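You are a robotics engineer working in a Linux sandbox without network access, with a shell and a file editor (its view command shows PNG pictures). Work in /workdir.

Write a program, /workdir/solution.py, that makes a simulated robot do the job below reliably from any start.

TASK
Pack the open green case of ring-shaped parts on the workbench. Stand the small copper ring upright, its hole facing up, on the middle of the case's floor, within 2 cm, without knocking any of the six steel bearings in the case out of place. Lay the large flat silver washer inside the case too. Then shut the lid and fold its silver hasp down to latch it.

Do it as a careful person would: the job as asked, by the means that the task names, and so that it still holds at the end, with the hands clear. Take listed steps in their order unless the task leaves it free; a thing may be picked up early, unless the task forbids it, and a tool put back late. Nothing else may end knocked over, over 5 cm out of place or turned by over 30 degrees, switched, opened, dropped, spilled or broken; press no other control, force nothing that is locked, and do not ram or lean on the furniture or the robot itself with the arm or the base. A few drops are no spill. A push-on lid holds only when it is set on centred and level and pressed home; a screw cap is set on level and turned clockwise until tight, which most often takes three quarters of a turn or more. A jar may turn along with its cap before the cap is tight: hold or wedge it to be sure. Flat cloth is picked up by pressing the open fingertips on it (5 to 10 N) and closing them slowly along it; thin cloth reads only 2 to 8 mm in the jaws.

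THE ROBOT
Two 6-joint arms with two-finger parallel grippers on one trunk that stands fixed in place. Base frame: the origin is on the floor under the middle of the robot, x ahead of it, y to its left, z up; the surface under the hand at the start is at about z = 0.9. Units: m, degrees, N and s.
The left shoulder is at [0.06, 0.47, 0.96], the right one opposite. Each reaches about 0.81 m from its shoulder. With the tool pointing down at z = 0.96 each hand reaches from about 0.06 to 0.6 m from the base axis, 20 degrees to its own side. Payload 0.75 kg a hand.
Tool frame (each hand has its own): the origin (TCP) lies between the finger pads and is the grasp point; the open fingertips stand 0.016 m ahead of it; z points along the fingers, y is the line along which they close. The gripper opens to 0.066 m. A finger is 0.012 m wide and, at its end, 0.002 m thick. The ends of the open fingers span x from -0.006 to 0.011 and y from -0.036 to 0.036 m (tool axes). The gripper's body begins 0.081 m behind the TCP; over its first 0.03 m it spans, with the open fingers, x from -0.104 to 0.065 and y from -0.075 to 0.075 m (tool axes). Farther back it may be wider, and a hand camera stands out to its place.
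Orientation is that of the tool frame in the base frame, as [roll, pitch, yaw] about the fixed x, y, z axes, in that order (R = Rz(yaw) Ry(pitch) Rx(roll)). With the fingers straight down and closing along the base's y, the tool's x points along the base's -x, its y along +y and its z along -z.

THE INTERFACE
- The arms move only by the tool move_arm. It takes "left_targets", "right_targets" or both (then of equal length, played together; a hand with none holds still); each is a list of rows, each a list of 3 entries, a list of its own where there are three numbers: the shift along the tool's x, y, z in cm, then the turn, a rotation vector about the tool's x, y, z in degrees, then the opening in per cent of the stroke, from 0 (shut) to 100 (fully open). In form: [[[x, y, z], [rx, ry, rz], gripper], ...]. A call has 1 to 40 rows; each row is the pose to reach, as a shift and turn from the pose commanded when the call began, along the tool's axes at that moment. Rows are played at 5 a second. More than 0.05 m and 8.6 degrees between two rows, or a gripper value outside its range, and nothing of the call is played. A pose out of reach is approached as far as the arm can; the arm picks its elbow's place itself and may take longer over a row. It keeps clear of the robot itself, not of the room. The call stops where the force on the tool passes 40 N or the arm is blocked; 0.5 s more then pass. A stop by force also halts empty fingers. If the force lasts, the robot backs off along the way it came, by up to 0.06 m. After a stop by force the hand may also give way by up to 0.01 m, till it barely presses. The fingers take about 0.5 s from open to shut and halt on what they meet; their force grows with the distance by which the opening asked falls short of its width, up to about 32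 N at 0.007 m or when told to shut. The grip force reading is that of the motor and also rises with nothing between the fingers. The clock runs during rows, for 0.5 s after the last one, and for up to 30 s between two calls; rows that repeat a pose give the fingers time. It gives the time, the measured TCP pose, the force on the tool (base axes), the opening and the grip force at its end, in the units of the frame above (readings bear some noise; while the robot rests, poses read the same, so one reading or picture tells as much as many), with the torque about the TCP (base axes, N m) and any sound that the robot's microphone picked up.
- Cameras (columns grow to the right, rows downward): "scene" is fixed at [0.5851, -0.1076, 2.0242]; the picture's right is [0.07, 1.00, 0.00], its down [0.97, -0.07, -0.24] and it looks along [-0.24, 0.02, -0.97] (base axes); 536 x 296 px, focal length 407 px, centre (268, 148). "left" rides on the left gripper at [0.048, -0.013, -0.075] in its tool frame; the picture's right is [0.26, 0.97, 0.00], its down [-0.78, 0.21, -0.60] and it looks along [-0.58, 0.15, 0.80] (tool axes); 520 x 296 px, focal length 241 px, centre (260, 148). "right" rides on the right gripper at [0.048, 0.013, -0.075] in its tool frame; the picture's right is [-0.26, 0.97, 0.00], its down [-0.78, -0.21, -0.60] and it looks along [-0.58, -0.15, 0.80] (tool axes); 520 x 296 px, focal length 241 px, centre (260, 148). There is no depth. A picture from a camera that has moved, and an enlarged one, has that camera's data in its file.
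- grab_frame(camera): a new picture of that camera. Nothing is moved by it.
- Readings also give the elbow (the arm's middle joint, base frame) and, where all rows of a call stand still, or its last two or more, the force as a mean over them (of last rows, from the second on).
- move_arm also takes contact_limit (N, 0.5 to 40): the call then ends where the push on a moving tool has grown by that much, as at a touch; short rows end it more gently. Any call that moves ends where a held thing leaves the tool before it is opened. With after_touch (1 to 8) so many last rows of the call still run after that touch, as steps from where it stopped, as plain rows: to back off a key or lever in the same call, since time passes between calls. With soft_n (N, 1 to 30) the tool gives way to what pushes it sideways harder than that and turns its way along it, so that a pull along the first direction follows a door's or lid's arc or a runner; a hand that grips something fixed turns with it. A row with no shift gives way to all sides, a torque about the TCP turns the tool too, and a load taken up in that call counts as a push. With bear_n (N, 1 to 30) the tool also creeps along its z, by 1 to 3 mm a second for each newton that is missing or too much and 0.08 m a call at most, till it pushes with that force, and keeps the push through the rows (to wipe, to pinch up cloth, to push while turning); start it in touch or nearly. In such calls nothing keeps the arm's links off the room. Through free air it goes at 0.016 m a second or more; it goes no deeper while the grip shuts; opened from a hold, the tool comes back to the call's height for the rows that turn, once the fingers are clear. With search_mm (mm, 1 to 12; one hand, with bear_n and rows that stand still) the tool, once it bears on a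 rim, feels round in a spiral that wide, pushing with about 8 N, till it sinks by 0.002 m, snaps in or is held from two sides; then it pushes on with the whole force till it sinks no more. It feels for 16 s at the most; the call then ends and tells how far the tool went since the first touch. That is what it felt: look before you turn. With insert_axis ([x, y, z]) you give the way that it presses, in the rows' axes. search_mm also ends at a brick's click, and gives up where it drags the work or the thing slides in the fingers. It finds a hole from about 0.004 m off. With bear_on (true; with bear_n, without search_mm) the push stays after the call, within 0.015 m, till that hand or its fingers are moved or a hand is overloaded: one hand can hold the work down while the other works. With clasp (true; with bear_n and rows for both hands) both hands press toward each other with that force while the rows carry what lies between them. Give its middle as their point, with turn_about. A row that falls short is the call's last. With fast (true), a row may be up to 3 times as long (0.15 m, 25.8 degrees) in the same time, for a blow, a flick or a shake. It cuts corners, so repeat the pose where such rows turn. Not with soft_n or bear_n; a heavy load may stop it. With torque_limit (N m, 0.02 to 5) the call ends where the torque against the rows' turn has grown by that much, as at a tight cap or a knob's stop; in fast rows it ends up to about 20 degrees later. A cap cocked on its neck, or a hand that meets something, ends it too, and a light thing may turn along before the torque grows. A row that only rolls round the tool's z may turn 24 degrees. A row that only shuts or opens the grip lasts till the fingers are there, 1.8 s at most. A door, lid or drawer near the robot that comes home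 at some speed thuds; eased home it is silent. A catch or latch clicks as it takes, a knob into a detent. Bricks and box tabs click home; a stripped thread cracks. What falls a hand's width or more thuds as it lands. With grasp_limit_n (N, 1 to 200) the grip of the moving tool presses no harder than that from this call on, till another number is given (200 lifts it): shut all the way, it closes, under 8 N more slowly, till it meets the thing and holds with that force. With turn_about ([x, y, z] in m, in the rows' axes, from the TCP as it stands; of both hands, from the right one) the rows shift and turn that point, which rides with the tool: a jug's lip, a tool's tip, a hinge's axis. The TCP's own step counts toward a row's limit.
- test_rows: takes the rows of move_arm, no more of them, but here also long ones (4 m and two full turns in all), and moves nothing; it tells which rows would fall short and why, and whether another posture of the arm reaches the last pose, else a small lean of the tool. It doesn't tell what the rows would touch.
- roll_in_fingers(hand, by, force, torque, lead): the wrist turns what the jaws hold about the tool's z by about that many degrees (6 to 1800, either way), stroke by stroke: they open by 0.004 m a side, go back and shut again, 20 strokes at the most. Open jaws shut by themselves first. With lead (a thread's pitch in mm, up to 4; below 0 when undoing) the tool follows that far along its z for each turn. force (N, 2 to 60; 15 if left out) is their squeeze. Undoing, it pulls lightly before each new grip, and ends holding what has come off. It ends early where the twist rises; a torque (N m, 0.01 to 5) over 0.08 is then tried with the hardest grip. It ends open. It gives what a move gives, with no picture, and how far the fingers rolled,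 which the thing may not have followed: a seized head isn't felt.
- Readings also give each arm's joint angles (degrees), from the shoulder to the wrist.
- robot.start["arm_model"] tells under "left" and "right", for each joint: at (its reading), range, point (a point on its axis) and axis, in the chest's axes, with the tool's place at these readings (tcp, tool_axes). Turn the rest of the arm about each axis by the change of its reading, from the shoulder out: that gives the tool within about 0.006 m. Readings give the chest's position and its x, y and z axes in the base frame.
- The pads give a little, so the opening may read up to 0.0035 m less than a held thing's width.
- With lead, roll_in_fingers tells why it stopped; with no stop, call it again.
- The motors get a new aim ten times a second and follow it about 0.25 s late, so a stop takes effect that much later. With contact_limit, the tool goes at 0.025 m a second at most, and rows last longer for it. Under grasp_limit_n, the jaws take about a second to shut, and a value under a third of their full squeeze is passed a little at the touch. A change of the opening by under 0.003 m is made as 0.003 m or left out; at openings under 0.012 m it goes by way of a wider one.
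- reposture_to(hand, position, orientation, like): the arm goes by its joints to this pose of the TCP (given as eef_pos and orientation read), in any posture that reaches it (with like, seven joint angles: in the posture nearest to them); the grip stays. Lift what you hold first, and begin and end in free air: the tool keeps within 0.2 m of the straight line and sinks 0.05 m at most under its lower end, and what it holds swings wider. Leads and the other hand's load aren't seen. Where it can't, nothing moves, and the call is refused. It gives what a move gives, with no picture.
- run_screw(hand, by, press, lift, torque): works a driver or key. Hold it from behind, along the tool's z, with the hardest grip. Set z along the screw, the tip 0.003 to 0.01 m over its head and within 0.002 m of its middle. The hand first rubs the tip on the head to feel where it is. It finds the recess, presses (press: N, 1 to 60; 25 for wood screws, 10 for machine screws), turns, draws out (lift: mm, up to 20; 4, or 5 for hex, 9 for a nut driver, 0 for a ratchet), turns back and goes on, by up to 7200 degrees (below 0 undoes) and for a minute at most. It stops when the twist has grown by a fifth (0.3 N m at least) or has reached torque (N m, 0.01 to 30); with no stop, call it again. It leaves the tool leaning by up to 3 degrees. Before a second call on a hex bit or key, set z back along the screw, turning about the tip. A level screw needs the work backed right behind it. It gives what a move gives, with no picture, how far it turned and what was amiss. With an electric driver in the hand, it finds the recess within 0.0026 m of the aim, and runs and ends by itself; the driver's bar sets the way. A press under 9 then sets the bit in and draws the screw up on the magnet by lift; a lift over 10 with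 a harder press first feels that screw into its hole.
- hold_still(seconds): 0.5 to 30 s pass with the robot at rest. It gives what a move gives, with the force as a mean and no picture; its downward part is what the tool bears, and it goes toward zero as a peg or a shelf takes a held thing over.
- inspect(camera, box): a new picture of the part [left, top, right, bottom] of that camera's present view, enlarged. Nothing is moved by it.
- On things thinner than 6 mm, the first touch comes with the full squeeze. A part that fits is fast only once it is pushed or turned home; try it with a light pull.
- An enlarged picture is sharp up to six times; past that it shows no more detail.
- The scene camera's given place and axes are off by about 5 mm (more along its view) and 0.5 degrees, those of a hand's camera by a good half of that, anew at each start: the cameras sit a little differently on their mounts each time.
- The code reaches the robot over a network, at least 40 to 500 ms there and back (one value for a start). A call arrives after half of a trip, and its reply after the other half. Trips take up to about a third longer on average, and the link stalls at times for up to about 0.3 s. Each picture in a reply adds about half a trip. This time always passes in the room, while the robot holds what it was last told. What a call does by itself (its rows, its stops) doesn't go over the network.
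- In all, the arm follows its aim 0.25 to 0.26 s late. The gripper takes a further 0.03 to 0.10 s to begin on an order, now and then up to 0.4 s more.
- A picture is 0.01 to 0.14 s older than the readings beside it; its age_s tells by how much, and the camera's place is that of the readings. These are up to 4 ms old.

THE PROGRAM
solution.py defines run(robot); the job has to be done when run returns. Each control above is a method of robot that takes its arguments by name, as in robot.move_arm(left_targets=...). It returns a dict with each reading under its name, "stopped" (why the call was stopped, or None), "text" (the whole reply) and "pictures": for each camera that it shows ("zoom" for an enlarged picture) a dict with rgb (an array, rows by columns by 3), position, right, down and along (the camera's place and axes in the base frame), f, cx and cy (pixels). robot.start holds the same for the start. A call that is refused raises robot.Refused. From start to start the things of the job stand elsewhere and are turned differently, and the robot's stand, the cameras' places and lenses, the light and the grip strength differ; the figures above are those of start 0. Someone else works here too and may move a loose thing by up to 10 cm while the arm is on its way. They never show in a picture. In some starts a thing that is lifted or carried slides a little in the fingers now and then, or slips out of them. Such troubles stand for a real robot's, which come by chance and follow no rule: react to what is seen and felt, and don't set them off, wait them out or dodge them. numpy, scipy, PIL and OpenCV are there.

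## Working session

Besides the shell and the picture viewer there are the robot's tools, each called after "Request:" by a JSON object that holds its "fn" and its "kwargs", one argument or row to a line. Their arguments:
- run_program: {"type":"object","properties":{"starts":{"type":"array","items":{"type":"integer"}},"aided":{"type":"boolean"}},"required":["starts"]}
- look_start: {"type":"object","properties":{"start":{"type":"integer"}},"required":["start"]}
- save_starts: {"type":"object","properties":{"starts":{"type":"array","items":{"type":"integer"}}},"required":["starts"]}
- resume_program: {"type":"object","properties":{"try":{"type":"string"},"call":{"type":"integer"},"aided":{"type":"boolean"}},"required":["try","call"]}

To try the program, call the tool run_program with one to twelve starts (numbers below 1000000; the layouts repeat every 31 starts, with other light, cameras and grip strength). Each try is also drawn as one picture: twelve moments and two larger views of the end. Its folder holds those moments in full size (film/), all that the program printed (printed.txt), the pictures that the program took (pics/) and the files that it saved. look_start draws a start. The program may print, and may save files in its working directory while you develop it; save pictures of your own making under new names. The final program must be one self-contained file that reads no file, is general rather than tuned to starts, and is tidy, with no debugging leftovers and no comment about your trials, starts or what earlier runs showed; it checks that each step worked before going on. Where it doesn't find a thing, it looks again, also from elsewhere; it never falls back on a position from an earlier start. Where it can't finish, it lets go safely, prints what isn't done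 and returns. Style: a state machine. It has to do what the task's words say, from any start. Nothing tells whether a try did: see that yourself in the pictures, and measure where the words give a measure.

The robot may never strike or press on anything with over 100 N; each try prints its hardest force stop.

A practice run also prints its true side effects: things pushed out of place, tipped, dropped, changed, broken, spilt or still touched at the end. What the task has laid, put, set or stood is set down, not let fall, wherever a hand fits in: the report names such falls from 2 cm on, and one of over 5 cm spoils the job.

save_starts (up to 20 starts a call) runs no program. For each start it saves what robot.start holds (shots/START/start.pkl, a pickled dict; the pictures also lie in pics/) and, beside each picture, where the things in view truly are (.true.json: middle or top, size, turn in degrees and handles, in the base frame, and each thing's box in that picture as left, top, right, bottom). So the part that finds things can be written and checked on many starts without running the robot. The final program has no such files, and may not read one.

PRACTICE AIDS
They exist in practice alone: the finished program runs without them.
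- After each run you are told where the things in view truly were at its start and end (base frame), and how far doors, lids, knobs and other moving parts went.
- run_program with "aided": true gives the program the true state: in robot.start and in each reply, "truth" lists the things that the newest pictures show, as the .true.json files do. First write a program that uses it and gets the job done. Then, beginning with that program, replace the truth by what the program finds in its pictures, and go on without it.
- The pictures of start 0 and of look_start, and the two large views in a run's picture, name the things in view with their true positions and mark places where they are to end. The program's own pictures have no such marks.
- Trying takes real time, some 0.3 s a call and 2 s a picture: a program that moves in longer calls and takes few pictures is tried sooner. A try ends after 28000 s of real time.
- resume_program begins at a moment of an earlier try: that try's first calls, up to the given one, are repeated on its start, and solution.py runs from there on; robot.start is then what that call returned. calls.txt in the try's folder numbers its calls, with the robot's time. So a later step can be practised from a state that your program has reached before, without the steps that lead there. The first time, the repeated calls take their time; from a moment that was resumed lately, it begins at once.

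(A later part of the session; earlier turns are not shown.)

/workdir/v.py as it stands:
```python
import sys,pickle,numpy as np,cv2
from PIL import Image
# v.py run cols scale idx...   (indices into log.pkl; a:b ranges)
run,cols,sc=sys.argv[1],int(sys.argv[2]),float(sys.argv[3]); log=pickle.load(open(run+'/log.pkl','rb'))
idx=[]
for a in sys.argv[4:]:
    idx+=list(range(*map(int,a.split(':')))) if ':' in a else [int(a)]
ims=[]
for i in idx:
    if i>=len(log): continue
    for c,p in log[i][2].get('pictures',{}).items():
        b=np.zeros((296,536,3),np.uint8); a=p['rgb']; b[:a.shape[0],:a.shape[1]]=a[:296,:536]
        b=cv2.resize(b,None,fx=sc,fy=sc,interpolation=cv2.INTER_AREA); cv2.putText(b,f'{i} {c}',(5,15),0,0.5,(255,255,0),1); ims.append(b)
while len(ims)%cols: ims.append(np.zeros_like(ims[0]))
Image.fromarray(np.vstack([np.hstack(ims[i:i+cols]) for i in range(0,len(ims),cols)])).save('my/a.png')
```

Request:
{"fn": "run_program", "kwargs": {
  "starts": [161803,123456,3777,100003,90,1517,345678,91093],
  "aided": true
}}

```text
start 161803: the program ran to its end; ended at 186 s after 112 calls; force stops 0; side effects: none; picture: runs/041_start161803/film.png
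truly, at the start (base frame, m): bearing case top [0.45, 0.05, 0.905], turned -90.0 degrees; ball bearing middle [0.41, 0.05, 0.908], turned -87.0 degrees; ball bearing middle [0.485, 0.05, 0.908], turned -95.0 degrees; fender washer middle [0.349, 0.347, 0.901], turned 177.0 degrees; bearing case lid middle [0.57, 0.049, 1.027], turned to 110.0 degrees (shut 0.0, open 110.0); bearing case hasp middle [0.606, 0.05, 1.125], turned to 80.0 degrees (shut 0.0, open 80.0); brass knob middle [0.4, -0.28, 0.913], turned 0.0 degrees; moisture meter switch middle [0.577, 0.421, 0.93], slid to -0.0 (shut 0.0, open 0.012); moisture meter middle [0.569, 0.468, 0.913], turned 100.0 degrees; started nail middle [0.62, -0.35, 0.975], slid to 0.0 (shut 0.0, open 0.025); cordless driver chuck middle [0.63, 0.276, 1.094], turned to -0.0 degrees (shut 0.0, open 360.0); walnut serving board middle [0.63, -0.56, 0.91], turned 90.0 degrees; bar clamp middle [0.6, 0.759, 0.912], turned 0.0 degrees; shelf beam middle [0.62, -0.27, 0.93], turned 90.0 degrees; cordless driver trigger middle [0.684, 0.266, 1.051], slid to -0.0 (shut 0.0, open 0.008); cordless driver direction switch middle [0.691, 0.269, 1.07], slid to 0.0 (shut 0.0, open 0.008)
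truly, at the end (base frame, m): bearing case lid middle [0.448, 0.05, 0.954], turned to -0.0 degrees (shut 0.0, open 110.0); bearing case hasp middle [0.36, 0.051, 0.94], turned to -0.0 degrees (shut 0.0, open 80.0); brass knob middle [0.4, -0.28, 0.913], turned 0.0 degrees
truly, parts that move: bearing case lid turns from 0 (shut) to 110 (open) degrees: 110 at the start, -0 to 110 on the way, -0 at the end; bearing case hasp turns from 0 (shut) to 80 (open) degrees: 80 at the start, -0 to 80 on the way, -0 at the end; moisture meter switch slides from 0 (shut) to 12 (open) mm: -0 at the start, -0 to -0 on the way, -0 at the end; started nail slides from 0 (shut) to 25 (open) mm: 0 at the start, 0 to 0 on the way, 0 at the end; cordless driver chuck turns from 0 (shut) to 360 (open) degrees: -0 at the start, -0 to -0 on the way, -0 at the end; cordless driver trigger slides from 0 (shut) to 8 (open) mm: -0 at the start, -0 to -0 on the way, -0 at the end; cordless driver direction switch slides from 0 (shut) to 8 (open) mm: 0 at the start, 0 to 0 on the way, 0 at the end; centre top bench drawer slides from 0 (shut) to 380 (open) mm: 0 at the start, 0 to 0 on the way, 0 at the end
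1 of the bearings are no longer seen in their places.
Done: the ring and the washer are in the case, the lid is shut and the hasp is latched.

start 123456: the program ran to its end; ended at 262 s after 182 calls; force stops 0; side effects: none; picture: runs/041_start123456/film.png
truly, at the start (base frame, m): copper ferrule middle [0.314, -0.258, 0.908], turned 85.0 degrees; bearing case top [0.45, 0.05, 0.905], turned -90.0 degrees; ball bearing middle [0.485, 0.05, 0.908], turned -95.0 degrees; fender washer middle [0.349, 0.347, 0.901], turned 177.0 degrees; bearing case lid middle [0.57, 0.049, 1.027], turned to 110.0 degrees (shut 0.0, open 110.0); brass knob middle [0.4, -0.28, 0.913], turned 0.0 degrees; moisture meter switch middle [0.577, 0.421, 0.93], slid to -0.0 (shut 0.0, open 0.012); moisture meter middle [0.569, 0.468, 0.913], turned 100.0 degrees; started nail middle [0.62, -0.35, 0.975], slid to 0.0 (shut 0.0, open 0.025); cordless driver chuck middle [0.63, 0.276, 1.094], turned to -0.0 degrees (shut 0.0, open 360.0); walnut serving board middle [0.63, -0.56, 0.91], turned 90.0 degrees; bar clamp middle [0.6, 0.759, 0.912], turned 0.0 degrees; shelf beam middle [0.62, -0.27, 0.93], turned 90.0 degrees
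truly, at the end (base frame, m): copper ferrule middle [0.45, 0.056, 0.913], turned 81.0 degrees; bearing case top [0.448, 0.05, 0.905], turned -90.0 degrees; ball bearing middle [0.408, 0.05, 0.908], turned -88.0 degrees; ball bearing middle [0.483, 0.05, 0.908], turned -95.0 degrees; fender washer middle [0.447, 0.007, 0.906], turned 112.0 degrees; bearing case lid middle [0.568, 0.049, 1.027], turned to 110.0 degrees (shut 0.0, open 110.0); brass knob middle [0.4, -0.28, 0.913], turned 0.0 degrees; moisture meter middle [0.569, 0.468, 0.913], turned 100.0 degrees; moisture meter switch middle [0.577, 0.421, 0.93], slid to -0.0 (shut 0.0, open 0.012)
truly, parts that move: bearing case lid turns from 0 (shut) to 110 (open) degrees: 110 at the start, 110 to 110 on the way, 110 at the end; moisture meter switch slides from 0 (shut) to 12 (open) mm: -0 at the start, -0 to -0 on the way, -0 at the end; started nail slides from 0 (shut) to 25 (open) mm: 0 at the start, 0 to 0 on the way, 0 at the end; cordless driver chuck turns from 0 (shut) to 360 (open) degrees: -0 at the start, -0 to -0 on the way, -0 at the end; bearing case hasp turns from 0 (shut) to 80 (open) degrees: 80 at the start, 80 to 80 on the way, 80 at the end; old nail slides from 0 (shut) to 25 (open) mm: 16 at the start, 16 to 16 on the way, 16 at the end; cordless driver trigger slides from 0 (shut) to 8 (open) mm: -0 at the start, -0 to -0 on the way, -0 at the end; cordless driver direction switch slides from 0 (shut) to 8 (open) mm: 0 at the start, 0 to 0 on the way, 0 at the end
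Not done (the ring was not found): lay the washer in the case, shut the lid, latch the hasp

start 3777: the program ran to its end; ended at 192 s after 138 calls; force stops 0; side effects: none; picture: runs/041_start3777/film.png
truly, at the start (base frame, m): copper ferrule middle [0.334, -0.174, 0.908], turned 178.0 degrees; bearing case top [0.45, 0.05, 0.905], turned -90.0 degrees; ball bearing middle [0.41, 0.05, 0.908], turned -87.0 degrees; ball bearing middle [0.485, 0.05, 0.908], turned -95.0 degrees; fender washer middle [0.42, 0.312, 0.901], turned -30.0 degrees; bearing case lid middle [0.57, 0.049, 1.027], turned to 110.0 degrees (shut 0.0, open 110.0); bearing case hasp middle [0.606, 0.05, 1.125], turned to 80.0 degrees (shut 0.0, open 80.0); brass knob middle [0.4, -0.28, 0.913], turned 0.0 degrees; moisture meter switch middle [0.577, 0.421, 0.93], slid to -0.0 (shut 0.0, open 0.012); moisture meter middle [0.569, 0.468, 0.913], turned 100.0 degrees; cordless driver chuck middle [0.63, 0.276, 1.094], turned to -0.0 degrees (shut 0.0, open 360.0); started nail middle [0.62, -0.35, 0.975], slid to 0.0 (shut 0.0, open 0.025); walnut serving board middle [0.63, -0.56, 0.91], turned 90.0 degrees; south top bench drawer middle [0.479, -0.435, 0.77], slid to -0.0 (shut 0.0, open 0.38); bar clamp middle [0.6, 0.759, 0.912], turned 0.0 degrees; north top bench drawer middle [0.479, 0.545, 0.77], slid to 0.0 (shut 0.0, open 0.38)
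truly, at the end (base frame, m): bearing case lid middle [0.454, 0.054, 0.954], turned to -0.0 degrees (shut 0.0, open 110.0); bearing case hasp middle [0.365, 0.055, 0.94], turned to -0.0 degrees (shut 0.0, open 80.0); brass knob middle [0.4, -0.28, 0.913], turned 0.0 degrees; moisture meter switch middle [0.577, 0.421, 0.93], slid to -0.0 (shut 0.0, open 0.012); moisture meter middle [0.569, 0.468, 0.913], turned 100.0 degrees
truly, parts that move: bearing case lid turns from 0 (shut) to 110 (open) degrees: 110 at the start, -0 to 110 on the way, -0 at the end; bearing case hasp turns from 0 (shut) to 80 (open) degrees: 80 at the start, -0 to 80 on the way, -0 at the end; moisture meter switch slides from 0 (shut) to 12 (open) mm: -0 at the start, -0 to -0 on the way, -0 at the end; cordless driver chuck turns from 0 (shut) to 360 (open) degrees: -0 at the start, -0 to -0 on the way, -0 at the end; started nail slides from 0 (shut) to 25 (open) mm: 0 at the start, 0 to 0 on the way, 0 at the end; south top bench drawer slides from 0 (shut) to 380 (open) mm: -0 at the start, -0 to -0 on the way, -0 at the end; north top bench drawer slides from 0 (shut) to 380 (open) mm: 0 at the start, 0 to 0 on the way, 0 at the end; centre top bench drawer slides from 0 (shut) to 380 (open) mm: 0 at the start, 0 to 0 on the way, 0 at the end
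Done: the ring and the washer are in the case, the lid is shut and the hasp is latched.

start 100003: the program ran to its end; ended at 197 s after 120 calls; force stops 0; side effects: none; picture: runs/041_start100003/film.png
truly, at the start (base frame, m): copper ferrule middle [0.418, -0.232, 0.908], turned 139.0 degrees; bearing case top [0.45, 0.05, 0.905], turned -90.0 degrees; ball bearing middle [0.41, 0.05, 0.908], turned -87.0 degrees; ball bearing middle [0.485, 0.05, 0.908], turned -95.0 degrees; fender washer middle [0.38, 0.401, 0.901], turned -170.0 degrees; bearing case lid middle [0.57, 0.049, 1.027], turned to 110.0 degrees (shut 0.0, open 110.0); bearing case hasp middle [0.606, 0.05, 1.125], turned to 80.0 degrees (shut 0.0, open 80.0); brass knob middle [0.4, -0.28, 0.913], turned 0.0 degrees; moisture meter switch middle [0.577, 0.421, 0.93], slid to -0.0 (shut 0.0, open 0.012); moisture meter middle [0.569, 0.468, 0.913], turned 100.0 degrees; started nail middle [0.62, -0.35, 0.975], slid to 0.0 (shut 0.0, open 0.025); cordless driver chuck middle [0.63, 0.276, 1.094], turned to -0.0 degrees (shut 0.0, open 360.0); walnut serving board middle [0.63, -0.56, 0.91], turned 90.0 degrees; bar clamp middle [0.6, 0.759, 0.912], turned 0.0 degrees; ball bearing middle [0.41, 0.13, 0.908], turned -93.0 degrees; shelf beam middle [0.62, -0.27, 0.93], turned 90.0 degrees
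truly, at the end (base frame, m): bearing case lid middle [0.453, 0.051, 0.954], turned to -0.0 degrees (shut 0.0, open 110.0); bearing case hasp middle [0.364, 0.052, 0.94], turned to 0.1 degrees (shut 0.0, open 80.0); brass knob middle [0.4, -0.28, 0.913], turned 0.0 degrees; moisture meter switch middle [0.577, 0.421, 0.93], slid to -0.0 (shut 0.0, open 0.012); moisture meter middle [0.569, 0.468, 0.913], turned 100.0 degrees
truly, parts that move: bearing case lid turns from 0 (shut) to 110 (open) degrees: 110 at the start, -0 to 110 on the way, -0 at the end; bearing case hasp turns from 0 (shut) to 80 (open) degrees: 80 at the start, -0 to 80 on the way, 0.1 at the end; moisture meter switch slides from 0 (shut) to 12 (open) mm: -0 at the start, -0 to -0 on the way, -0 at the end; started nail slides from 0 (shut) to 25 (open) mm: 0 at the start, 0 to 0 on the way, 0 at the end; cordless driver chuck turns from 0 (shut) to 360 (open) degrees: -0 at the start, -0 to -0 on the way, -0 at the end; old nail slides from 0 (shut) to 25 (open) mm: 16 at the start, 16 to 16 on the way, 16 at the end; cordless driver trigger slides from 0 (shut) to 8 (open) mm: -0 at the start, -0 to -0 on the way, -0 at the end; cordless driver direction switch slides from 0 (shut) to 8 (open) mm: 0 at the start, 0 to 0 on the way, 0 at the end
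Done: the ring and the washer are in the case, the lid is shut and the hasp is latched.

start 90: the program ran to its end; ended at 196 s after 122 calls; force stops 0; side effects: none; picture: runs/041_start90/film.png
truly, at the start (base frame, m): copper ferrule middle [0.418, -0.232, 0.908], turned 139.0 degrees; bearing case top [0.45, 0.05, 0.905], turned -90.0 degrees; ball bearing middle [0.41, 0.05, 0.908], turned -87.0 degrees; ball bearing middle [0.485, 0.05, 0.908], turned -95.0 degrees; fender washer middle [0.38, 0.401, 0.901], turned -170.0 degrees; bearing case lid middle [0.57, 0.049, 1.027], turned to 110.0 degrees (shut 0.0, open 110.0); bearing case hasp middle [0.606, 0.05, 1.125], turned to 80.0 degrees (shut 0.0, open 80.0); brass knob middle [0.4, -0.28, 0.913], turned 0.0 degrees; moisture meter switch middle [0.577, 0.421, 0.93], slid to -0.0 (shut 0.0, open 0.012); moisture meter middle [0.569, 0.468, 0.913], turned 100.0 degrees; started nail middle [0.62, -0.35, 0.975], slid to 0.0 (shut 0.0, open 0.025); cordless driver chuck middle [0.63, 0.276, 1.094], turned to -0.0 degrees (shut 0.0, open 360.0); walnut serving board middle [0.63, -0.56, 0.91], turned 90.0 degrees; bar clamp middle [0.6, 0.759, 0.912], turned 0.0 degrees; ball bearing middle [0.41, 0.13, 0.908], turned -93.0 degrees; shelf beam middle [0.62, -0.27, 0.93], turned 90.0 degrees
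truly, at the end (base frame, m): bearing case lid middle [0.452, 0.051, 0.954], turned to -0.0 degrees (shut 0.0, open 110.0); bearing case hasp middle [0.363, 0.052, 0.94], turned to -0.0 degrees (shut 0.0, open 80.0); brass knob middle [0.4, -0.28, 0.913], turned 0.0 degrees
truly, parts that move: bearing case lid turns from 0 (shut) to 110 (open) degrees: 110 at the start, -0 to 110 on the way, -0 at the end; bearing case hasp turns from 0 (shut) to 80 (open) degrees: 80 at the start, -0 to 80 on the way, -0 at the end; moisture meter switch slides from 0 (shut) to 12 (open) mm: -0 at the start, -0 to -0 on the way, -0 at the end; started nail slides from 0 (shut) to 25 (open) mm: 0 at the start, 0 to 0 on the way, 0 at the end; cordless driver chuck turns from 0 (shut) to 360 (open) degrees: -0 at the start, -0 to -0 on the way, -0 at the end; old nail slides from 0 (shut) to 25 (open) mm: 16 at the start, 16 to 16 on the way, 16 at the end
Done: the ring and the washer are in the case, the lid is shut and the hasp is latched.

start 1517: the program ran to its end; ended at 262 s after 142 calls; force stops 0; side effects: none; picture: runs/041_start1517/film.png
truly, at the start (base frame, m): copper ferrule middle [0.39, -0.113, 0.908], turned -94.0 degrees; bearing case top [0.45, 0.1, 0.905], turned -90.0 degrees; ball bearing middle [0.41, 0.1, 0.908], turned -87.0 degrees; ball bearing middle [0.485, 0.1, 0.908], turned -95.0 degrees; fender washer middle [0.427, 0.359, 0.901], turned 134.0 degrees; bearing case lid middle [0.57, 0.099, 1.027], turned to 110.0 degrees (shut 0.0, open 110.0); bearing case hasp middle [0.606, 0.1, 1.125], turned to 80.0 degrees (shut 0.0, open 80.0); brass knob middle [0.4, -0.23, 0.913], turned 0.0 degrees; moisture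 meter switch middle [0.577, 0.471, 0.93], slid to -0.0 (shut 0.0, open 0.012); cordless driver chuck middle [0.63, 0.326, 1.094], turned to -0.0 degrees (shut 0.0, open 360.0); moisture meter middle [0.569, 0.518, 0.913], turned 100.0 degrees; ball bearing middle [0.41, 0.18, 0.908], turned -93.0 degrees; started nail middle [0.62, -0.3, 0.975], slid to 0.0 (shut 0.0, open 0.025); walnut serving board middle [0.63, -0.51, 0.91], turned 90.0 degrees; ball bearing middle [0.485, 0.18, 0.908], turned -95.0 degrees; cordless driver direction switch middle [0.691, 0.319, 1.07], slid to 0.0 (shut 0.0, open 0.008)
truly, at the end (base frame, m): bearing case lid middle [0.453, 0.102, 0.954], turned to -0.0 degrees (shut 0.0, open 110.0); bearing case hasp middle [0.365, 0.103, 0.94], turned to -0.0 degrees (shut 0.0, open 80.0); brass knob middle [0.4, -0.23, 0.913], turned 0.0 degrees; moisture meter switch middle [0.577, 0.471, 0.93], slid to -0.0 (shut 0.0, open 0.012); moisture meter middle [0.569, 0.518, 0.913], turned 100.0 degrees; cordless driver chuck middle [0.63, 0.326, 1.094], turned to -0.0 degrees (shut 0.0, open 360.0)
truly, parts that move: bearing case lid turns from 0 (shut) to 110 (open) degrees: 110 at the start, -0 to 110 on the way, -0 at the end; bearing case hasp turns from 0 (shut) to 80 (open) degrees: 80 at the start, -0 to 80 on the way, -0 at the end; moisture meter switch slides from 0 (shut) to 12 (open) mm: -0 at the start, -0 to -0 on the way, -0 at the end; cordless driver chuck turns from 0 (shut) to 360 (open) degrees: -0 at the start, -0 to -0 on the way, -0 at the end; started nail slides from 0 (shut) to 25 (open) mm: 0 at the start, 0 to 0 on the way, 0 at the end; cordless driver direction switch slides from 0 (shut) to 8 (open) mm: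 0 at the start, 0 to 0 on the way, 0 at the end; centre top bench drawer slides from 0 (shut) to 380 (open) mm: 0 at the start, 0 to 0 on the way, 0 at the end; centre middle bench drawer slides from 0 (shut) to 380 (open) mm: 0 at the start, 0 to 0 on the way, 0 at the end
Done: the ring and the washer are in the case, the lid is shut and the hasp is latched.

start 345678: the program ran to its end; ended at 199 s after 136 calls; force stops 0; side effects: fender washer was let fall 4 cm into its place; picture: runs/041_start345678/film.png
truly, at the start (base frame, m): copper ferrule middle [0.418, -0.232, 0.908], turned 139.0 degrees; bearing case top [0.45, 0.05, 0.905], turned -90.0 degrees; ball bearing middle [0.41, 0.05, 0.908], turned -87.0 degrees; ball bearing middle [0.485, 0.05, 0.908], turned -95.0 degrees; fender washer middle [0.38, 0.401, 0.901], turned -170.0 degrees; bearing case lid middle [0.57, 0.049, 1.027], turned to 110.0 degrees (shut 0.0, open 110.0); bearing case hasp middle [0.606, 0.05, 1.125], turned to 80.0 degrees (shut 0.0, open 80.0); brass knob middle [0.4, -0.28, 0.913], turned 0.0 degrees; moisture meter switch middle [0.577, 0.421, 0.93], slid to -0.0 (shut 0.0, open 0.012); moisture meter middle [0.569, 0.468, 0.913], turned 100.0 degrees; started nail middle [0.62, -0.35, 0.975], slid to 0.0 (shut 0.0, open 0.025); cordless driver chuck middle [0.63, 0.276, 1.094], turned to -0.0 degrees (shut 0.0, open 360.0); walnut serving board middle [0.63, -0.56, 0.91], turned 90.0 degrees; south top bench drawer middle [0.479, -0.435, 0.77], slid to -0.0 (shut 0.0, open 0.38); bar clamp middle [0.6, 0.759, 0.912], turned 0.0 degrees; north top bench drawer middle [0.479, 0.545, 0.77], slid to 0.0 (shut 0.0, open 0.38)
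truly, at the end (base frame, m): bearing case lid middle [0.452, 0.051, 0.954], turned to -0.0 degrees (shut 0.0, open 110.0); bearing case hasp middle [0.364, 0.052, 0.94], turned to 0.0 degrees (shut 0.0, open 80.0); brass knob middle [0.4, -0.28, 0.913], turned 0.0 degrees; moisture meter switch middle [0.577, 0.421, 0.93], slid to -0.0 (shut 0.0, open 0.012); moisture meter middle [0.569, 0.468, 0.913], turned 100.0 degrees
truly, parts that move: bearing case lid turns from 0 (shut) to 110 (open) degrees: 110 at the start, -0 to 110 on the way, -0 at the end; bearing case hasp turns from 0 (shut) to 80 (open) degrees: 80 at the start, -0 to 80 on the way, 0 at the end; moisture meter switch slides from 0 (shut) to 12 (open) mm: -0 at the start, -0 to -0 on the way, -0 at the end; started nail slides from 0 (shut) to 25 (open) mm: 0 at the start, 0 to 0 on the way, 0 at the end; cordless driver chuck turns from 0 (shut) to 360 (open) degrees: -0 at the start, -0 to -0 on the way, -0 at the end; south top bench drawer slides from 0 (shut) to 380 (open) mm: -0 at the start, -0 to -0 on the way, -0 at the end; north top bench drawer slides from 0 (shut) to 380 (open) mm: 0 at the start, 0 to 0 on the way, 0 at the end; centre top bench drawer slides from 0 (shut) to 380 (open) mm: 0 at the start, 0 to 0 on the way, 0 at the end
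Done: the ring and the washer are in the case, the lid is shut and the hasp is latched.

start 91093: the program ran to its end; ended at 252 s after 144 calls; force stops 0; side effects: none; picture: runs/041_start91093/film.png
truly, at the start (base frame, m): copper ferrule middle [0.381, -0.213, 0.908], turned 68.0 degrees; bearing case top [0.45, 0.05, 0.905], turned -90.0 degrees; ball bearing middle [0.41, 0.05, 0.908], turned -87.0 degrees; ball bearing middle [0.485, 0.05, 0.908], turned -95.0 degrees; fender washer middle [0.463, 0.364, 0.901], turned -13.0 degrees; bearing case lid middle [0.57, 0.049, 1.027], turned to 110.0 degrees (shut 0.0, open 110.0); bearing case hasp middle [0.606, 0.05, 1.125], turned to 80.0 degrees (shut 0.0, open 80.0); brass knob middle [0.4, -0.28, 0.913], turned 0.0 degrees; moisture meter switch middle [0.577, 0.421, 0.93], slid to -0.0 (shut 0.0, open 0.012); moisture meter middle [0.569, 0.468, 0.913], turned 100.0 degrees; started nail middle [0.62, -0.35, 0.975], slid to 0.0 (shut 0.0, open 0.025); cordless driver chuck middle [0.63, 0.276, 1.094], turned to -0.0 degrees (shut 0.0, open 360.0); walnut serving board middle [0.63, -0.56, 0.91], turned 90.0 degrees; bar clamp middle [0.6, 0.759, 0.912], turned 0.0 degrees; ball bearing middle [0.41, 0.13, 0.908], turned -93.0 degrees; shelf beam middle [0.62, -0.27, 0.93], turned 90.0 degrees
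truly, at the end (base frame, m): bearing case lid middle [0.451, 0.052, 0.954], turned to -0.0 degrees (shut 0.0, open 110.0); bearing case hasp middle [0.363, 0.052, 0.94], turned to -0.0 degrees (shut 0.0, open 80.0); brass knob middle [0.4, -0.28, 0.913], turned 0.0 degrees
truly, parts that move: bearing case lid turns from 0 (shut) to 110 (open) degrees: 110 at the start, -0 to 110 on the way, -0 at the end; bearing case hasp turns from 0 (shut) to 80 (open) degrees: 80 at the start, -0 to 80 on the way, -0 at the end; moisture meter switch slides from 0 (shut) to 12 (open) mm: -0 at the start, -0 to -0 on the way, -0 at the end; started nail slides from 0 (shut) to 25 (open) mm: 0 at the start, 0 to 0 on the way, 0 at the end; cordless driver chuck turns from 0 (shut) to 360 (open) degrees: -0 at the start, -0 to -0 on the way, -0 at the end; old nail slides from 0 (shut) to 25 (open) mm: 16 at the start, 16 to 16 on the way, 16 at the end
Done: the ring and the washer are in the case, the lid is shut and the hasp is latched.
```

```bash
cd /workdir && python sm.py 041; grep -v " move \| look " runs/041_start123456/trace.txt | cut -c1-220 | head -150
```

```text
041_start100003 t197 plans 2 slip 0 miss 0 stops 0 nolook 1 moved 0 lid 1 strokes 2 R 3,3 z913 t0 W 2,48 z906 t0 bear 1 case [4. 2. 0.] hasp 0.1 | ok
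041_start123456 t262 plans 5 slip 1 miss 1 stops 0 nolook 17 moved 0 lid 0 strokes 0 R 2,5 z913 t0 W -1,-43 z906 t0 bear 1 case [-2.  0.  0.] hasp 80.0 | Not done (the ring was not found): lay the washer in the case, shut the lid, latch the hasp
041_start1517 t262 plans 4 slip 0 miss 1 stops 0 nolook 0 moved 0 lid 1 strokes 2 R 0,-1 z913 t0 W -2,46 z906 t0 bear 1 case [4. 3. 0.] hasp -0.0 | ok
041_start161803 t186 plans 2 slip 0 miss 0 stops 0 nolook 1 moved 0 lid 1 strokes 2 R -1,-12 z913 t0 W -1,41 z906 t0 bear 1 case [-1.  1.  0.] hasp -0.0 | 1 of the bearings are no longer seen in their places.
ok
041_start345678 t199 plans 3 slip 1 miss 0 stops 0 nolook 4 moved 0 lid 1 strokes 2 R 6,3 z913 t0 W 1,51 z906 t0 bear 1 case [3. 2. 0.] hasp 0.0 | ok
041_start3777 t192 plans 3 slip 1 miss 0 stops 0 nolook 3 moved 0 lid 1 strokes 2 R 5,5 z913 t0 W 1,-41 z906 t0 bear 1 case [4. 4. 0.] hasp -0.0 | ok
041_start90 t196 plans 3 slip 0 miss 1 stops 0 nolook 1 moved 0 lid 1 strokes 2 R 2,2 z913 t0 W 2,49 z906 t0 bear 1 case [3. 2. 0.] hasp -0.0 | ok
041_start91093 t252 plans 4 slip 1 miss 1 stops 0 nolook 1 moved 0 lid 1 strokes 2 R 2,0 z913 t0 W 2,44 z906 t0 bear 1 case [2. 2. 0.] hasp -0.0 | ok
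   = truth 1 copper ferrule ([314, -258, 908], '', 0)
   = truth 1 fender washer ([349, 347, 901], '', 0)
   = truth 1 bearing case lid 110
   = truth 5 bearing case hasp 80
7 t3 find_case Case([462.7  47.6] -1.5 106.9)
8 t3 find_case Case([461.4  44.7] -0.9 107.5)
8 t3 sightings ring []
8 t3 sightings ring [Part([ 324.1 -270.5  900. ] None 1.02)]
8 t3 sightings ring []
8 t3 sightings ring []
9 t3 sightings ring [Part([ 323.9 -270.4  900. ] None 1.91)]
9 t3 sightings washer [Part([357.4 339.7 900. ] None 6.76)]
9 t3 sightings washer []
9 t3 sightings washer []
9 t3 sightings washer []
10 t3 sightings washer [Part([358.4 339.7 900. ] None 12.05)]
   = truth 11 bearing case ([450, 50, 924], '', 0)
21 t27 find_bearings [[32, -3], [-42, -7], [-44, 73], [31, 76]]
23 t32 find_bearings [[14, -86], [10, -4], [7, 73]]
24 t36 survey place_ring
25 t36 find_case Case([461.3  44.6] -1.0 107.6)
26 t36 sightings ring [Part([ 324.  -270.4  900. ] None 1.98)]
26 t36 plan Plan(0.4 right [90 10] [60 10] [300. -20. 300. -20. 900.])
30 t42 sightings ring [Part([ 324.3 -269.8  900. ] None 1.79)]
   = truth 33 copper ferrule ([315, -258, 908], '', 0)
33 t48 set_grip open 18.9
33 t48 take True
   = truth 34 copper ferrule ([316, -258, 969], '', 0)
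   = truth 35 copper ferrule ([287, -9, 965], '', 1)
   = truth 36 copper ferrule ([287, -8, 965], '', 1)
   = truth 37 copper ferrule ([290, -7, 972], '', 1)
37 t54 carry True
   = truth 38 copper ferrule ([291, -7, 914], '', 1)
   = truth 39 copper ferrule ([292, -6, 908], '', 0)
40 t58 set_grip open 28.2
40 t58 set_down True
42 t64 place_ring place_ring
43 t64 find_case Case([461.4  44.8] -1.0 107.6)
44 t64 sightings ring [Part([302.5 -17.8 900. ] None 0.99)]
44 t64 plan Plan(4.3 left [300  18] [330  18] [375.7   6.3 461.4  44.8 905. ])
48 t72 sightings ring [Part([303.6 -17.6 900. ] None 1.06)]
   = truth 50 copper ferrule ([291, -7, 908], '', 2)
50 t76 set_grip open 17.9
50 t76 take True
   = truth 51 copper ferrule ([291, -7, 970], '', 2)
   = truth 52 copper ferrule ([364, 17, 973], '', 2)
53 t79 case_has_moved False
   = truth 55 copper ferrule ([451, 57, 974], '', 2)
55 t82 carry True
   = truth 56 copper ferrule ([451, 57, 928], '', 2)
   = truth 57 copper ferrule ([452, 56, 913], '', 2)
   = truth 58 copper ferrule ([452, 56, 913], '', 0)
58 t86 set_grip open 28.6
58 t86 set_down True
60 t93 place_ring place_ring
61 t93 find_case Case([461.3  44.7] -1.0 107.6)
62 t93 sightings ring []
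63 t93 sightings ring [Part([461.   50.1 905. ] None 0.48)]
64 t93 sightings ring []
65 t93 sightings ring []
66 t93 sightings ring []
67 t93 sightings ring []
69 t99 sightings ring []
71 t101 sightings ring []
73 t105 sightings ring [Part([461.1  57.2 905. ] None 0.84)]
74 t108 plan Plan(5.2 left [300  18] [330  18] [461.3  44.7 461.3  44.7 905. ])
78 t115 sightings ring [Part([461.3  47.6 905. ] None 1.19)]
78 t115 take False
80 t121 place_ring place_ring
81 t121 find_case Case([461.3  44.9] -1.0 107.6)
82 t121 sightings ring [Part([460.7  49.8 905. ] None 0.55)]
83 t121 sightings ring []
84 t121 sightings ring []
85 t121 sightings ring []
86 t121 sightings ring []
88 t127 sightings ring []
90 t130 sightings ring []
92 t133 sightings ring [Part([460.7  57.2 905. ] None 0.85)]
94 t135 sightings ring []
96 t139 sightings ring []
98 t141 sightings ring []
101 t148 sightings ring []
103 t151 sightings ring [Part([459.4  44.4 905. ] None 0.90)]
104 t155 place_ring place_washer
105 t155 find_case Case([461.5  44.9] -1.0 107.6)
106 t155 sightings washer [Part([358.4 339.7 900. ] None 12.66)]
106 t155 plan Plan(2.4 left [330  25] [270  25] [375.8   6.4 456.7  -1.  905. ])
110 t161 sightings washer [Part([358.4 338.7 900. ] None 2.71)]
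112 t163 sightings washer [Part([358.4 337.7 900. ] None 2.09)]
   = truth 114 fender washer ([354, 347, 902], '', 0)
114 t167 set_grip open 32.5
114 t167 take True
   = truth 115 fender washer ([358, 353, 901], '', 0)
   ! 115 ['stopped in row 5 (left hand): the held thing left the tool; the commanded pose is now the measured one']
115 t169 carry False
117 t173 place_washer place_washer
118 t173 find_case Case([461.3  45. ] -1.0 107.6)
119 t173 sightings washer [Part([367.4 345.7 900. ] None 12.97)]
119 t173 plan Plan(2.3 left [345  25] [270  25] [375.7   6.4 456.6  -0.9 905. ])
123 t178 sightings washer [Part([367.4 344.7 900. ] None 3.26)]
125 t180 sightings washer [Part([367.4 344.7 900. ] None 2.31)]
   = truth 128 fender washer ([362, 354, 901], '', 0)
128 t185 set_grip open 32.5
128 t185 take True
   = truth 129 fender washer ([360, 354, 965], '', 0)
   = truth 130 fender washer ([362, 16, 963], '', 4)
131 t190 case_has_moved False
   = truth 133 fender washer ([448, 10, 961], '', 6)
133 t192 carry True
   = truth 134 fender washer ([448, 11, 914], '', 6)
   = truth 135 fender washer ([447, 9, 916], '', 5)
   = truth 136 fender washer ([449, 7, 906], '', 0)
   = truth 137 copper ferrule ([450, 56, 913], '', 0)
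   = truth 137 fender washer ([447, 7, 906], '', 0)
   = truth 137 bearing case ([448, 50, 924], '', 0)
137 t198 set_grip open 44.9
137 t198 set_down True
139 t205 place_washer place_washer
140 t205 find_case Case([458.1  44.9] -1.5 107.9)
141 t205 sightings washer []
142 t205 sightings washer []
143 t205 sightings washer []
144 t205 sightings washer []
145 t205 sightings washer []
147 t213 sightings washer [Part([457.4  -2.3 905. ] None 9.08)]
149 t218 find_case Case([458.5  45.2] -1.5 107.8)
150 t218 sightings ring []
151 t218 sightings ring [Part([457.6  50.5 905. ] None 0.50)]
152 t218 sightings ring [Part([458.   52.2 905. ] None 0.33)]
153 t218 sightings ring []
154 t218 sightings ring []
155 t218 sightings ring []
156 t218 sightings ring []
158 t225 sightings ring []
160 t227 sightings ring []
162 t230 sightings ring [Part([458.2  58.1 905. ] None 0.91)]
164 t233 sightings ring []
166 t236 sightings ring []
168 t238 sightings ring []
171 t246 sightings ring [Part([459.3  47.9 905. ] None 0.37)]
173 t248 sightings ring []
175 t252 sightings ring []
177 t254 sightings ring []
179 t257 sightings ring []
181 t259 sightings ring []
```

```bash
cd /workdir && awk '/place_washer|plan/{f++} f>=2' runs/041_start345678/trace.txt | cut -c1-220 | head -110
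```

```text
40 t52 place_ring place_washer
41 t52 find_case Case([444.8  52.9] -0.2 108.0)
42 t52 sightings washer [Part([373.8 402.  900. ] None 11.97)]
42 t52 plan Plan(0.6 left [345  10] [270  10] [445.4 182.9 441.  100.9 905. ])
43 t56 move l True to [376.3 401.3 986. ] err [ 0.1 -0.7  3.3] 0.6 F [0.2 0.9 6.4] open 52.9
44 t56 look left True [-5.7  0.5 -0.9] [-0.4  0.7  1. ] mount True
45 t58 move l True to [376.3 401.3 954.1] err [ 0.2 -0.1  3.8] 0.8 F [0.  1.2 7.6] open 52.9
46 t58 look left True [-5.7  0.5 -0.7] [-0.5  0.6  0.9] mount True
46 t58 sightings washer [Part([373.8 401.  900. ] None 6.10)]
47 t59 move l True to [376.3 400.3 931.1] err [ 1.5 -0.2  4.4] 0.6 F [1.1 0.9 7.4] open 52.9
48 t59 look left True [-6.1  1.  -0.7] [-0.4  0.6  1. ] mount True
48 t59 sightings washer [Part([373.8 402.  900. ] None 3.94)]
49 t61 move l True to [376.3 401.3 931.1] err [ 0.3 -0.2  0.4] 0.2 F [ 0.3 -1.8  5.6] open 52.9
50 t63 move l True to [376.3 401.3 913.1] err [0.6 0.8 3.8] 0.3 F [ 1.4 -0.8 19.7] open 52.9
   = truth 51 fender washer ([381, 400, 901], '', 0)
51 t64 set_grip open 32.2
51 t64 take True
   = truth 52 fender washer ([381, 400, 967], '', 1)
52 t66 move l True to [377.7 400.5 986. ] err [-0.3 -0.1 -3.6] 0.6 F [ 1.8 -1.8 -9.6] open 32.2
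   = truth 53 fender washer ([451, 182, 967], '', 2)
53 t70 move l True to [445.4 180.3 986. ] err [-0.3  0.8 -2.5] 0.2 F [-16.6  10.2  -6.3] open 32.2
54 t70 case_has_moved False
55 t70 look left True [-7.8  1.5 -2. ] [-0.2  0.1  0.9] mount True
   = truth 56 fender washer ([450, 101, 967], '', 2)
56 t72 move l True to [441.   98.3 986. ] err [ 0.5  1.7 -4.1] 0.5 F [-18.   17.4  -6.9] open 32.2
56 t72 carry True
   = truth 57 fender washer ([450, 95, 906], '', 0)
   ! 57 ['stopped in row 4 (left hand): the held thing left the tool; the commanded pose is now the measured one']
57 t73 move l False to [441.   98.3 935.7] err [0.8 0.6 6.6] 0.8 F [-2.   0.8 -0.3] open 0.0
57 t73 set_down False
58 t75 move l True to [441.8  98.9 986. ] err [1.7 0.1 6.8] 0.9 F [ 6.  -4.6 -4.3] open 0.0
60 t80 move l True to [ 209.9  469.9 1160.1] err [ 0.5  0.2 -3.1] 0.4 F [ 3.3 -2.4 -7.4] open 0.0
60 t80 place_washer place_washer
61 t80 find_case Case([444.7  52.8] -0.2 108.0)
62 t80 sightings washer []
63 t80 sightings washer []
64 t80 sightings washer []
65 t80 sightings washer []
66 t80 sightings washer [Part([441.9  95.7 905. ] None 12.42)]
67 t80 sightings washer []
68 t80 sightings washer []
69 t80 sightings washer []
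70 t80 sightings washer [Part([442.9  96.7 905. ] None 16.86)]
70 t80 plan Plan(1.1 left [270  18] [270  18] [440.8 100.8 440.8 100.8 905. ])
71 t89 move l True to [442.9  95.4 986. ] err [-1.6  1.4 -3.2] 0.5 F [-18.   13.1  -6. ] open 44.9
72 t89 look left False [-8.   1.6 -2.1] [-0.2  0.2  0.9] mount True
73 t91 move l True to [442.9  95.4 959.7] err [-1.1  1.2 -2.5] 0.7 F [ 2.  -2.4  5.5] open 44.9
74 t91 look left False [-8.1  1.6 -2.1] [-0.2  0.2  0.9] mount True
74 t91 sightings washer [Part([441.9  95.7 905. ] None 14.32)]
75 t92 move l True to [441.9  94.4 936.7] err [-1.2  1.5 -2.4] 0.7 F [-1.6  1.4  3.9] open 44.9
76 t92 look left False [-8.1  1.7 -2.1] [-0.2  0.2  0.9] mount True
76 t92 sightings washer [Part([441.9  95.7 905. ] None 14.83)]
77 t93 move l True to [441.9  94.4 936.7] err [-0.5 -0.7 -3.9] 0.4 F [11.6 -8.4 -1.5] open 44.9
   = truth 78 copper ferrule ([456, 52, 913], '', 0)
78 t95 move l True to [441.9  94.4 918.7] err [ 0.4 -2.1  3.3] 0.3 F [ 7.3 -4.1 15.7] open 44.4
   = truth 79 copper ferrule ([457, 52, 913], '', 0)
   = truth 79 fender washer ([451, 94, 906], '', 0)
   = truth 79 bearing case ([451, 49, 924], '', 0)
79 t96 set_grip open 32.2
79 t96 take True
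   = truth 80 fender washer ([453, 93, 963], '', 1)
80 t98 move l True to [442.7  91.4 986. ] err [ 1.8 -0.6 -6.9] 0.5 F [ 0.6 -0.7 -8. ] open 32.2
   = truth 81 fender washer ([449, 101, 968], '', 1)
81 t100 move l True to [440.8  99.5 986. ] err [-0.1 -0.2 -2.5] 0.2 F [-18.   13.1  -5.8] open 32.2
82 t100 case_has_moved False
83 t100 look left False [-8.   1.6 -2.1] [-0.2  0.2  0.9] mount True
84 t101 move l True to [440.8  99.5 986. ] err [ 0.2 -0.3 -2.3] 0.2 F [-16.5  12.3  -5.3] open 32.2
84 t101 carry True
   = truth 85 fender washer ([449, 101, 919], '', 1)
85 t102 move l True to [440.8  99.5 936. ] err [ 0.1 -0.3 -1.3] 0.1 F [ 0.5 -0.7  5.1] open 32.2
   = truth 86 fender washer ([451, 100, 906], '', 0)
86 t104 move l True to [440.8  99.5 916. ] err [ 1.9 -1.9  6. ] 0.9 F [ 9.5 -8.6 16.3] open 32.2
87 t106 set_grip open 45.1
87 t106 set_down True
88 t108 move l True to [442.5  97.4 986. ] err [ 2.2 -0.2 -5.2] 0.5 F [ 0.4 -0.7 -8.6] open 45.1
89 t113 move l True to [ 209.9  469.9 1160.1] err [ 1.3 -0.5 -2.2] 0.3 F [ 3.5 -2.2 -7.6] open 45.1
89 t113 place_washer place_washer
90 t113 find_case Case([445.5  52.1] -0.3 107.9)
91 t113 sightings washer [Part([443.8 100.8 905. ] None 16.62)]
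92 t113 find_case Case([445.5  52.3] -0.3 108.0)
93 t113 sightings ring [Part([449.5  53.4 905. ] None 0.54)]
94 t113 find_bearings [[5, 2], [-42, -81], [-42, 78], [-42, -1], [32, -81], [32, -1], [32, 79]]
94 t113 bearings_in_place 6
94 t113 place_washer shut_lid
95 t113 find_case Case([445.6  52.1] -0.1 108.1)
96 t113 find_bearings [[5, 2], [-42, -81], [32, -80], [-42, 78], [-42, -1], [33, -1], [33, 79]]
96 t113 bearings_in_place 6
97 t113 sightings washer [Part([443.8 100.8 905. ] None 17.04)]
98 t113 sightings ring [Part([449.   53.4 905. ] None 0.58)]
98 t113 parts_in_place 2
99 t121 move r True to [ 506.2 -163.  1095.1] err [-0.1  0.2  1.5] 0.8 F [-14.6  -5.1  -0.6] open 65.5
100 t122 move r True to [ 566.2 -133.1 1075.1] err [0.9 0.6 0.7] 0.8 F [-16.9  -5.8  -0.6] open 65.5
101 t122 case_has_moved False
102 t122 sightings washer [Part([443.8 101.8 905. ] None 17.47)]
103 t122 sightings ring [Part([449.1  53.1 905. ] None 0.58)]
103 t122 parts_in_place 2
104 t124 move r True to [ 579.1  -66.5 1070.7] err [1.5 0.3 0.3] 0.9 F [-19.8  -9.6  -0.2] open 65.5
   = truth 105 bearing case lid 30
   = truth 106 bearing case lid 10
106 t135 move r True to [408.3 -68.7 986.7] err [ 1.5 -0.2  2.3] 0.6 F [12.6  7.  -3. ] open 41.6
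   = truth 107 bearing case lid 0
   ! 107 ['heard: click']
107 t138 move r True to [ 409.7 -119.   993. ] err [ 0.8 -1.3  2.6] 0.9 F [12.6  9.1 -1.8] open 41.6
108 t140 move r True to [ 409.6 -149.  1049. ] err [-0.2  0.4  2.2] 0.9 F [ 0.9  2.3 -8. ] open 41.6
109 t143 move r True to [ 209.9 -470.1 1160.1] err [-0.   0.6  0.8] 0.8 F [ 2.   1.6 -7.1] open 41.6
109 t143 shut_lid shut_lid
110 t143 find_case Case([446.1  53.3] -0.3 65.8)
111 t143 find_bearings [[15, -25], [15, 53], [18, 7]]
111 t143 bearings_in_place 0
111 t143 shut_lid latch
```

```bash
cd /workdir && for f in runs/0{2[4-9],3,4}*/trace.txt; do if grep -q "left the tool" $f; then echo "== $f"; grep -B3 -A1 "left the tool" $f | grep -v look | cut -c1-130; fi; done 2>/dev/null | head -150
```

```text
== runs/024_start19/trace.txt
   = truth 68 fender washer ([506, 385, 973], '', 0)
68 t91 move l True to [497.3 384.2 986. ] err [-0.2 -2.2  1.6] 0.3 F [-0.2  1.2 -9.4] open 32.1
   = truth 69 fender washer ([413, 356, 901], '', 0)
   ! 69 ['stopped in row 11 (left hand): the held thing left the tool; the commanded pose is now the measured one']
69 t94 move l False to [446.1 239.3 986. ] err [-50.  113.    2.8] 167.6 F [ 4.1 -1.9  3.3] open 0.0
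--
   = truth 90 fender washer ([410, 355, 965], '', 1)
90 t114 move l True to [411.1 353.6 986. ] err [-2.4 -0.2 -6.1] 0.7 F [-1.1  0.1 -9.4] open 32.1
   = truth 91 fender washer ([396, 330, 901], '', 0)
   ! 91 ['stopped in row 6 (left hand): the held thing left the tool; the commanded pose is now the measured one']
91 t116 move l False to [446.  229.4 986. ] err [-51.8  78.1  -2.9] 45.5 F [ 0.6 -1.2  0.4] open 0.0
== runs/024_start25/trace.txt
64 t71 set_grip open 32.5
64 t71 take True
   = truth 65 fender washer ([377, 316, 901], '', 0)
   ! 65 ['stopped in row 5 (left hand): the held thing left the tool; the commanded pose is now the measured one']
65 t73 move l False to [380.9 325.4 986. ] err [ -0.9   0.7 -12.7] 0.3 F [ 2.2 -0.4  2.1] open 0.0
== runs/024_start29/trace.txt
   = truth 71 fender washer ([432, 356, 964], '', 0)
71 t98 move l True to [431.4 349.7 986. ] err [ 2.  -2.4 -6.2] 0.2 F [ 1.  -0.1 -9.5] open 32.2
   = truth 72 fender washer ([434, 275, 901], '', 180)
   ! 72 ['stopped in row 16 (left hand): the held thing left the tool; the commanded pose is now the measured one']
72 t102 move l False to [450.2 219.2 986. ] err [ 1.3  1.  -4.2] 0.1 F [-3.2  1.7 -0.8] open 0.0
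== runs/031_start155/trace.txt
   = truth 52 fender washer ([539, 241, 971], '', 1)
52 t76 move l True to [529.5 256.3 986. ] err [-1.  -0.  -0.7] 0.4 F [ 0.1  1.1 -8.6] open 32.2
   = truth 53 fender washer ([445, 228, 901], '', 180)
   ! 53 ['stopped in row 16 (left hand): the held thing left the tool; the commanded pose is now the measured one']
53 t80 move l False to [446.  198.2 986. ] err [ 0.1 -0.3 -2.3] 0.4 F [ 7.5 -4.4  4.7] open 0.0
== runs/031_start159/trace.txt
   = truth 88 fender washer ([339, 330, 966], '', 1)
88 t132 move l True to [350.3 336.3 986. ] err [-0.2 -0.3 -6.3] 0.7 F [  0.    0.3 -10.9] open 32.5
   = truth 89 fender washer ([385, 317, 901], '', 180)
   ! 89 ['stopped in row 9 (left hand): the held thing left the tool; the commanded pose is now the measured one']
89 t135 move l False to [458.6 285.1 986. ] err [-51.6   0.8  -2.8] 1.9 F [ 0.8  0.3 -0.1] open 0.0
== runs/031_start162/trace.txt
50 t76 set_grip open 32.4
50 t76 take True
   = truth 51 fender washer ([448, 233, 901], '', 0)
   ! 51 ['stopped in row 5 (left hand): the held thing left the tool; the commanded pose is now the measured one']
51 t78 move l False to [447.2 241.  986. ] err [ -0.5  -0.4 -12.2] 0.5 F [ 5.5 -3.4  3.9] open 0.0
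== runs/032_start166/trace.txt
   = truth 52 fender washer ([422, 316, 966], '', 0)
52 t68 move l True to [410.8 316.3 986. ] err [-0.7 -1.5 -3.1] 0.5 F [-1.  -0.2 -9.6] open 34.6
   = truth 53 fender washer ([401, 116, 901], '', 0)
   ! 53 ['stopped in row 10 (left hand): the held thing left the tool; the commanded pose is now the measured one']
53 t72 move l False to [437.4  80.1 986. ] err [-34.5  -1.3  -6. ] 0.9 F [ 0.7 -0.7 -0.8] open 0.0
== runs/032_start167/trace.txt
   = truth 49 fender washer ([563, 304, 971], '', 1)
49 t66 move l True to [559.2 299.3 986. ] err [0.3 0.4 0. ] 0.6 F [ 2.7 -0.2 -7.8] open 31.9
   = truth 50 fender washer ([491, 307, 901], '', 0)
   ! 50 ['stopped in row 5 (left hand): the held thing left the tool; the commanded pose is now the measured one']
50 t68 move l False to [454.8 184.  986. ] err [-12.4 116.8   1.1] 89.8 F [-2.8  0.5 -0.2] open 0.0
== runs/032_start171/trace.txt
45 t65 set_grip open 18.8
45 t65 take True
   = truth 46 copper ferrule ([289, -47, 909], '', 90)
   ! 46 ['stopped in row 6 (left hand): the held thing left the tool; the commanded pose is now the measured one']
46 t67 move l False to [300.2 -22.6 986. ] err [-0.9 -1.6 -4.2] 0.5 F [ 1.5 -2.1  1.4] open 0.0
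== runs/033_start12/trace.txt
72 t103 move l True to [561.5 297.5 986. ] err [-1.3 -0.6 -4. ] 0.3 F [ 1.6 -1.  -9.1] open 32.3
   = truth 73 fender washer ([399, 191, 966], '', 19)
   = truth 74 fender washer ([421, 232, 901], '', 180)
   ! 74 ['stopped in row 5 (left hand): the held thing left the tool; the commanded pose is now the measured one']
74 t113 move l False to [455.  179.7 986. ] err [-52.5   1.9  -3. ] 3.5 F [-6.4  3.7 -4.8] open 0.0
--
109 t150 set_grip open 32.5
109 t150 take True
   = truth 110 fender washer ([379, 274, 901], '', 180)
   ! 110 ['stopped in row 6 (left hand): the held thing left the tool; the commanded pose is now the measured one']
110 t152 move l False to [378.2 258.  986. ] err [-1.6  0.1 -7.4] 0.9 F [-2.2  0.4  0.8] open 0.0
--
   = truth 125 fender washer ([380, 272, 902], '', 179)
125 t171 set_grip open 32.3
125 t171 take True
   ! 126 ['stopped in row 6 (left hand): the held thing left the tool; the commanded pose is now the measured one']
126 t173 move l False to [387.6 262.6 986. ] err [ 0.2 -0.8 -2. ] 0.2 F [ 3.  -1.6  2.4] open 0.0
== runs/040_start79/trace.txt
   = truth 51 fender washer ([498, 253, 970], '', 0)
51 t75 move l True to [491.2 245.  986. ] err [ 2.   0.3 -2.9] 0.5 F [ 0.3 -0.3 -8.9] open 32.2
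   = truth 52 fender washer ([408, 103, 901], '', 0)
   ! 52 ['stopped in row 33 (left hand): the held thing left the tool; the commanded pose is now the measured one']
52 t83 move l False to [449.2  84.4 986. ] err [-50.2  17.3   2. ] 18.8 F [-7.6  6.  -4.8] open 0.0
== runs/041_start123456/trace.txt
114 t167 set_grip open 32.5
114 t167 take True
   = truth 115 fender washer ([358, 353, 901], '', 0)
   ! 115 ['stopped in row 5 (left hand): the held thing left the tool; the commanded pose is now the measured one']
115 t169 move l False to [360.5 339.  986. ] err [-1.3 -1.3 -1.5] 0.2 F [-4.6 -0.9 -3.4] open 0.0
== runs/041_start345678/trace.txt
56 t72 move l True to [441.   98.3 986. ] err [ 0.5  1.7 -4.1] 0.5 F [-18.   17.4  -6.9] open 32.2
56 t72 carry True
   = truth 57 fender washer ([450, 95, 906], '', 0)
   ! 57 ['stopped in row 4 (left hand): the held thing left the tool; the commanded pose is now the measured one']
57 t73 move l False to [441.   98.3 935.7] err [0.8 0.6 6.6] 0.8 F [-2.   0.8 -0.3] open 0.0
== runs/041_start3777/trace.txt
   = truth 59 fender washer ([423, 314, 964], '', 1)
59 t66 move l True to [439.3 331.1 986. ] err [-0.5 -0.2 -2.7] 0.2 F [ -1.4   0.8 -10.7] open 32.4
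   = truth 60 fender washer ([370, 209, 901], '', 0)
   ! 60 ['stopped in row 8 (left hand): the held thing left the tool; the commanded pose is now the measured one']
60 t69 move l False to [380.1  33.7 986. ] err [ 13.3 133.1  -5.2] 36.1 F [-4.   1.7 -2.9] open 0.0
== runs/041_start91093/trace.txt
   = truth 66 fender washer ([466, 365, 970], '', 1)
66 t100 move l True to [465.5 362.1 986. ] err [ 1.   1.3 -0.2] 0.2 F [ 0.3  0.  -8.3] open 34.9
   = truth 67 fender washer ([414, 343, 901], '', 0)
   ! 67 ['stopped in row 4 (left hand): the held thing left the tool; the commanded pose is now the measured one']
67 t102 move l False to [450.2 177.4 986. ] err [-50.8 164.2  -0.9] 26.7 F [-5.8  1.5 -3.1] open 0.0
```

```bash
cd /workdir && python v.py runs/041_start123456 3 0.9 7 8 61 62 63 73 78 103 150 162 171 21
```

```text
(no output)
```

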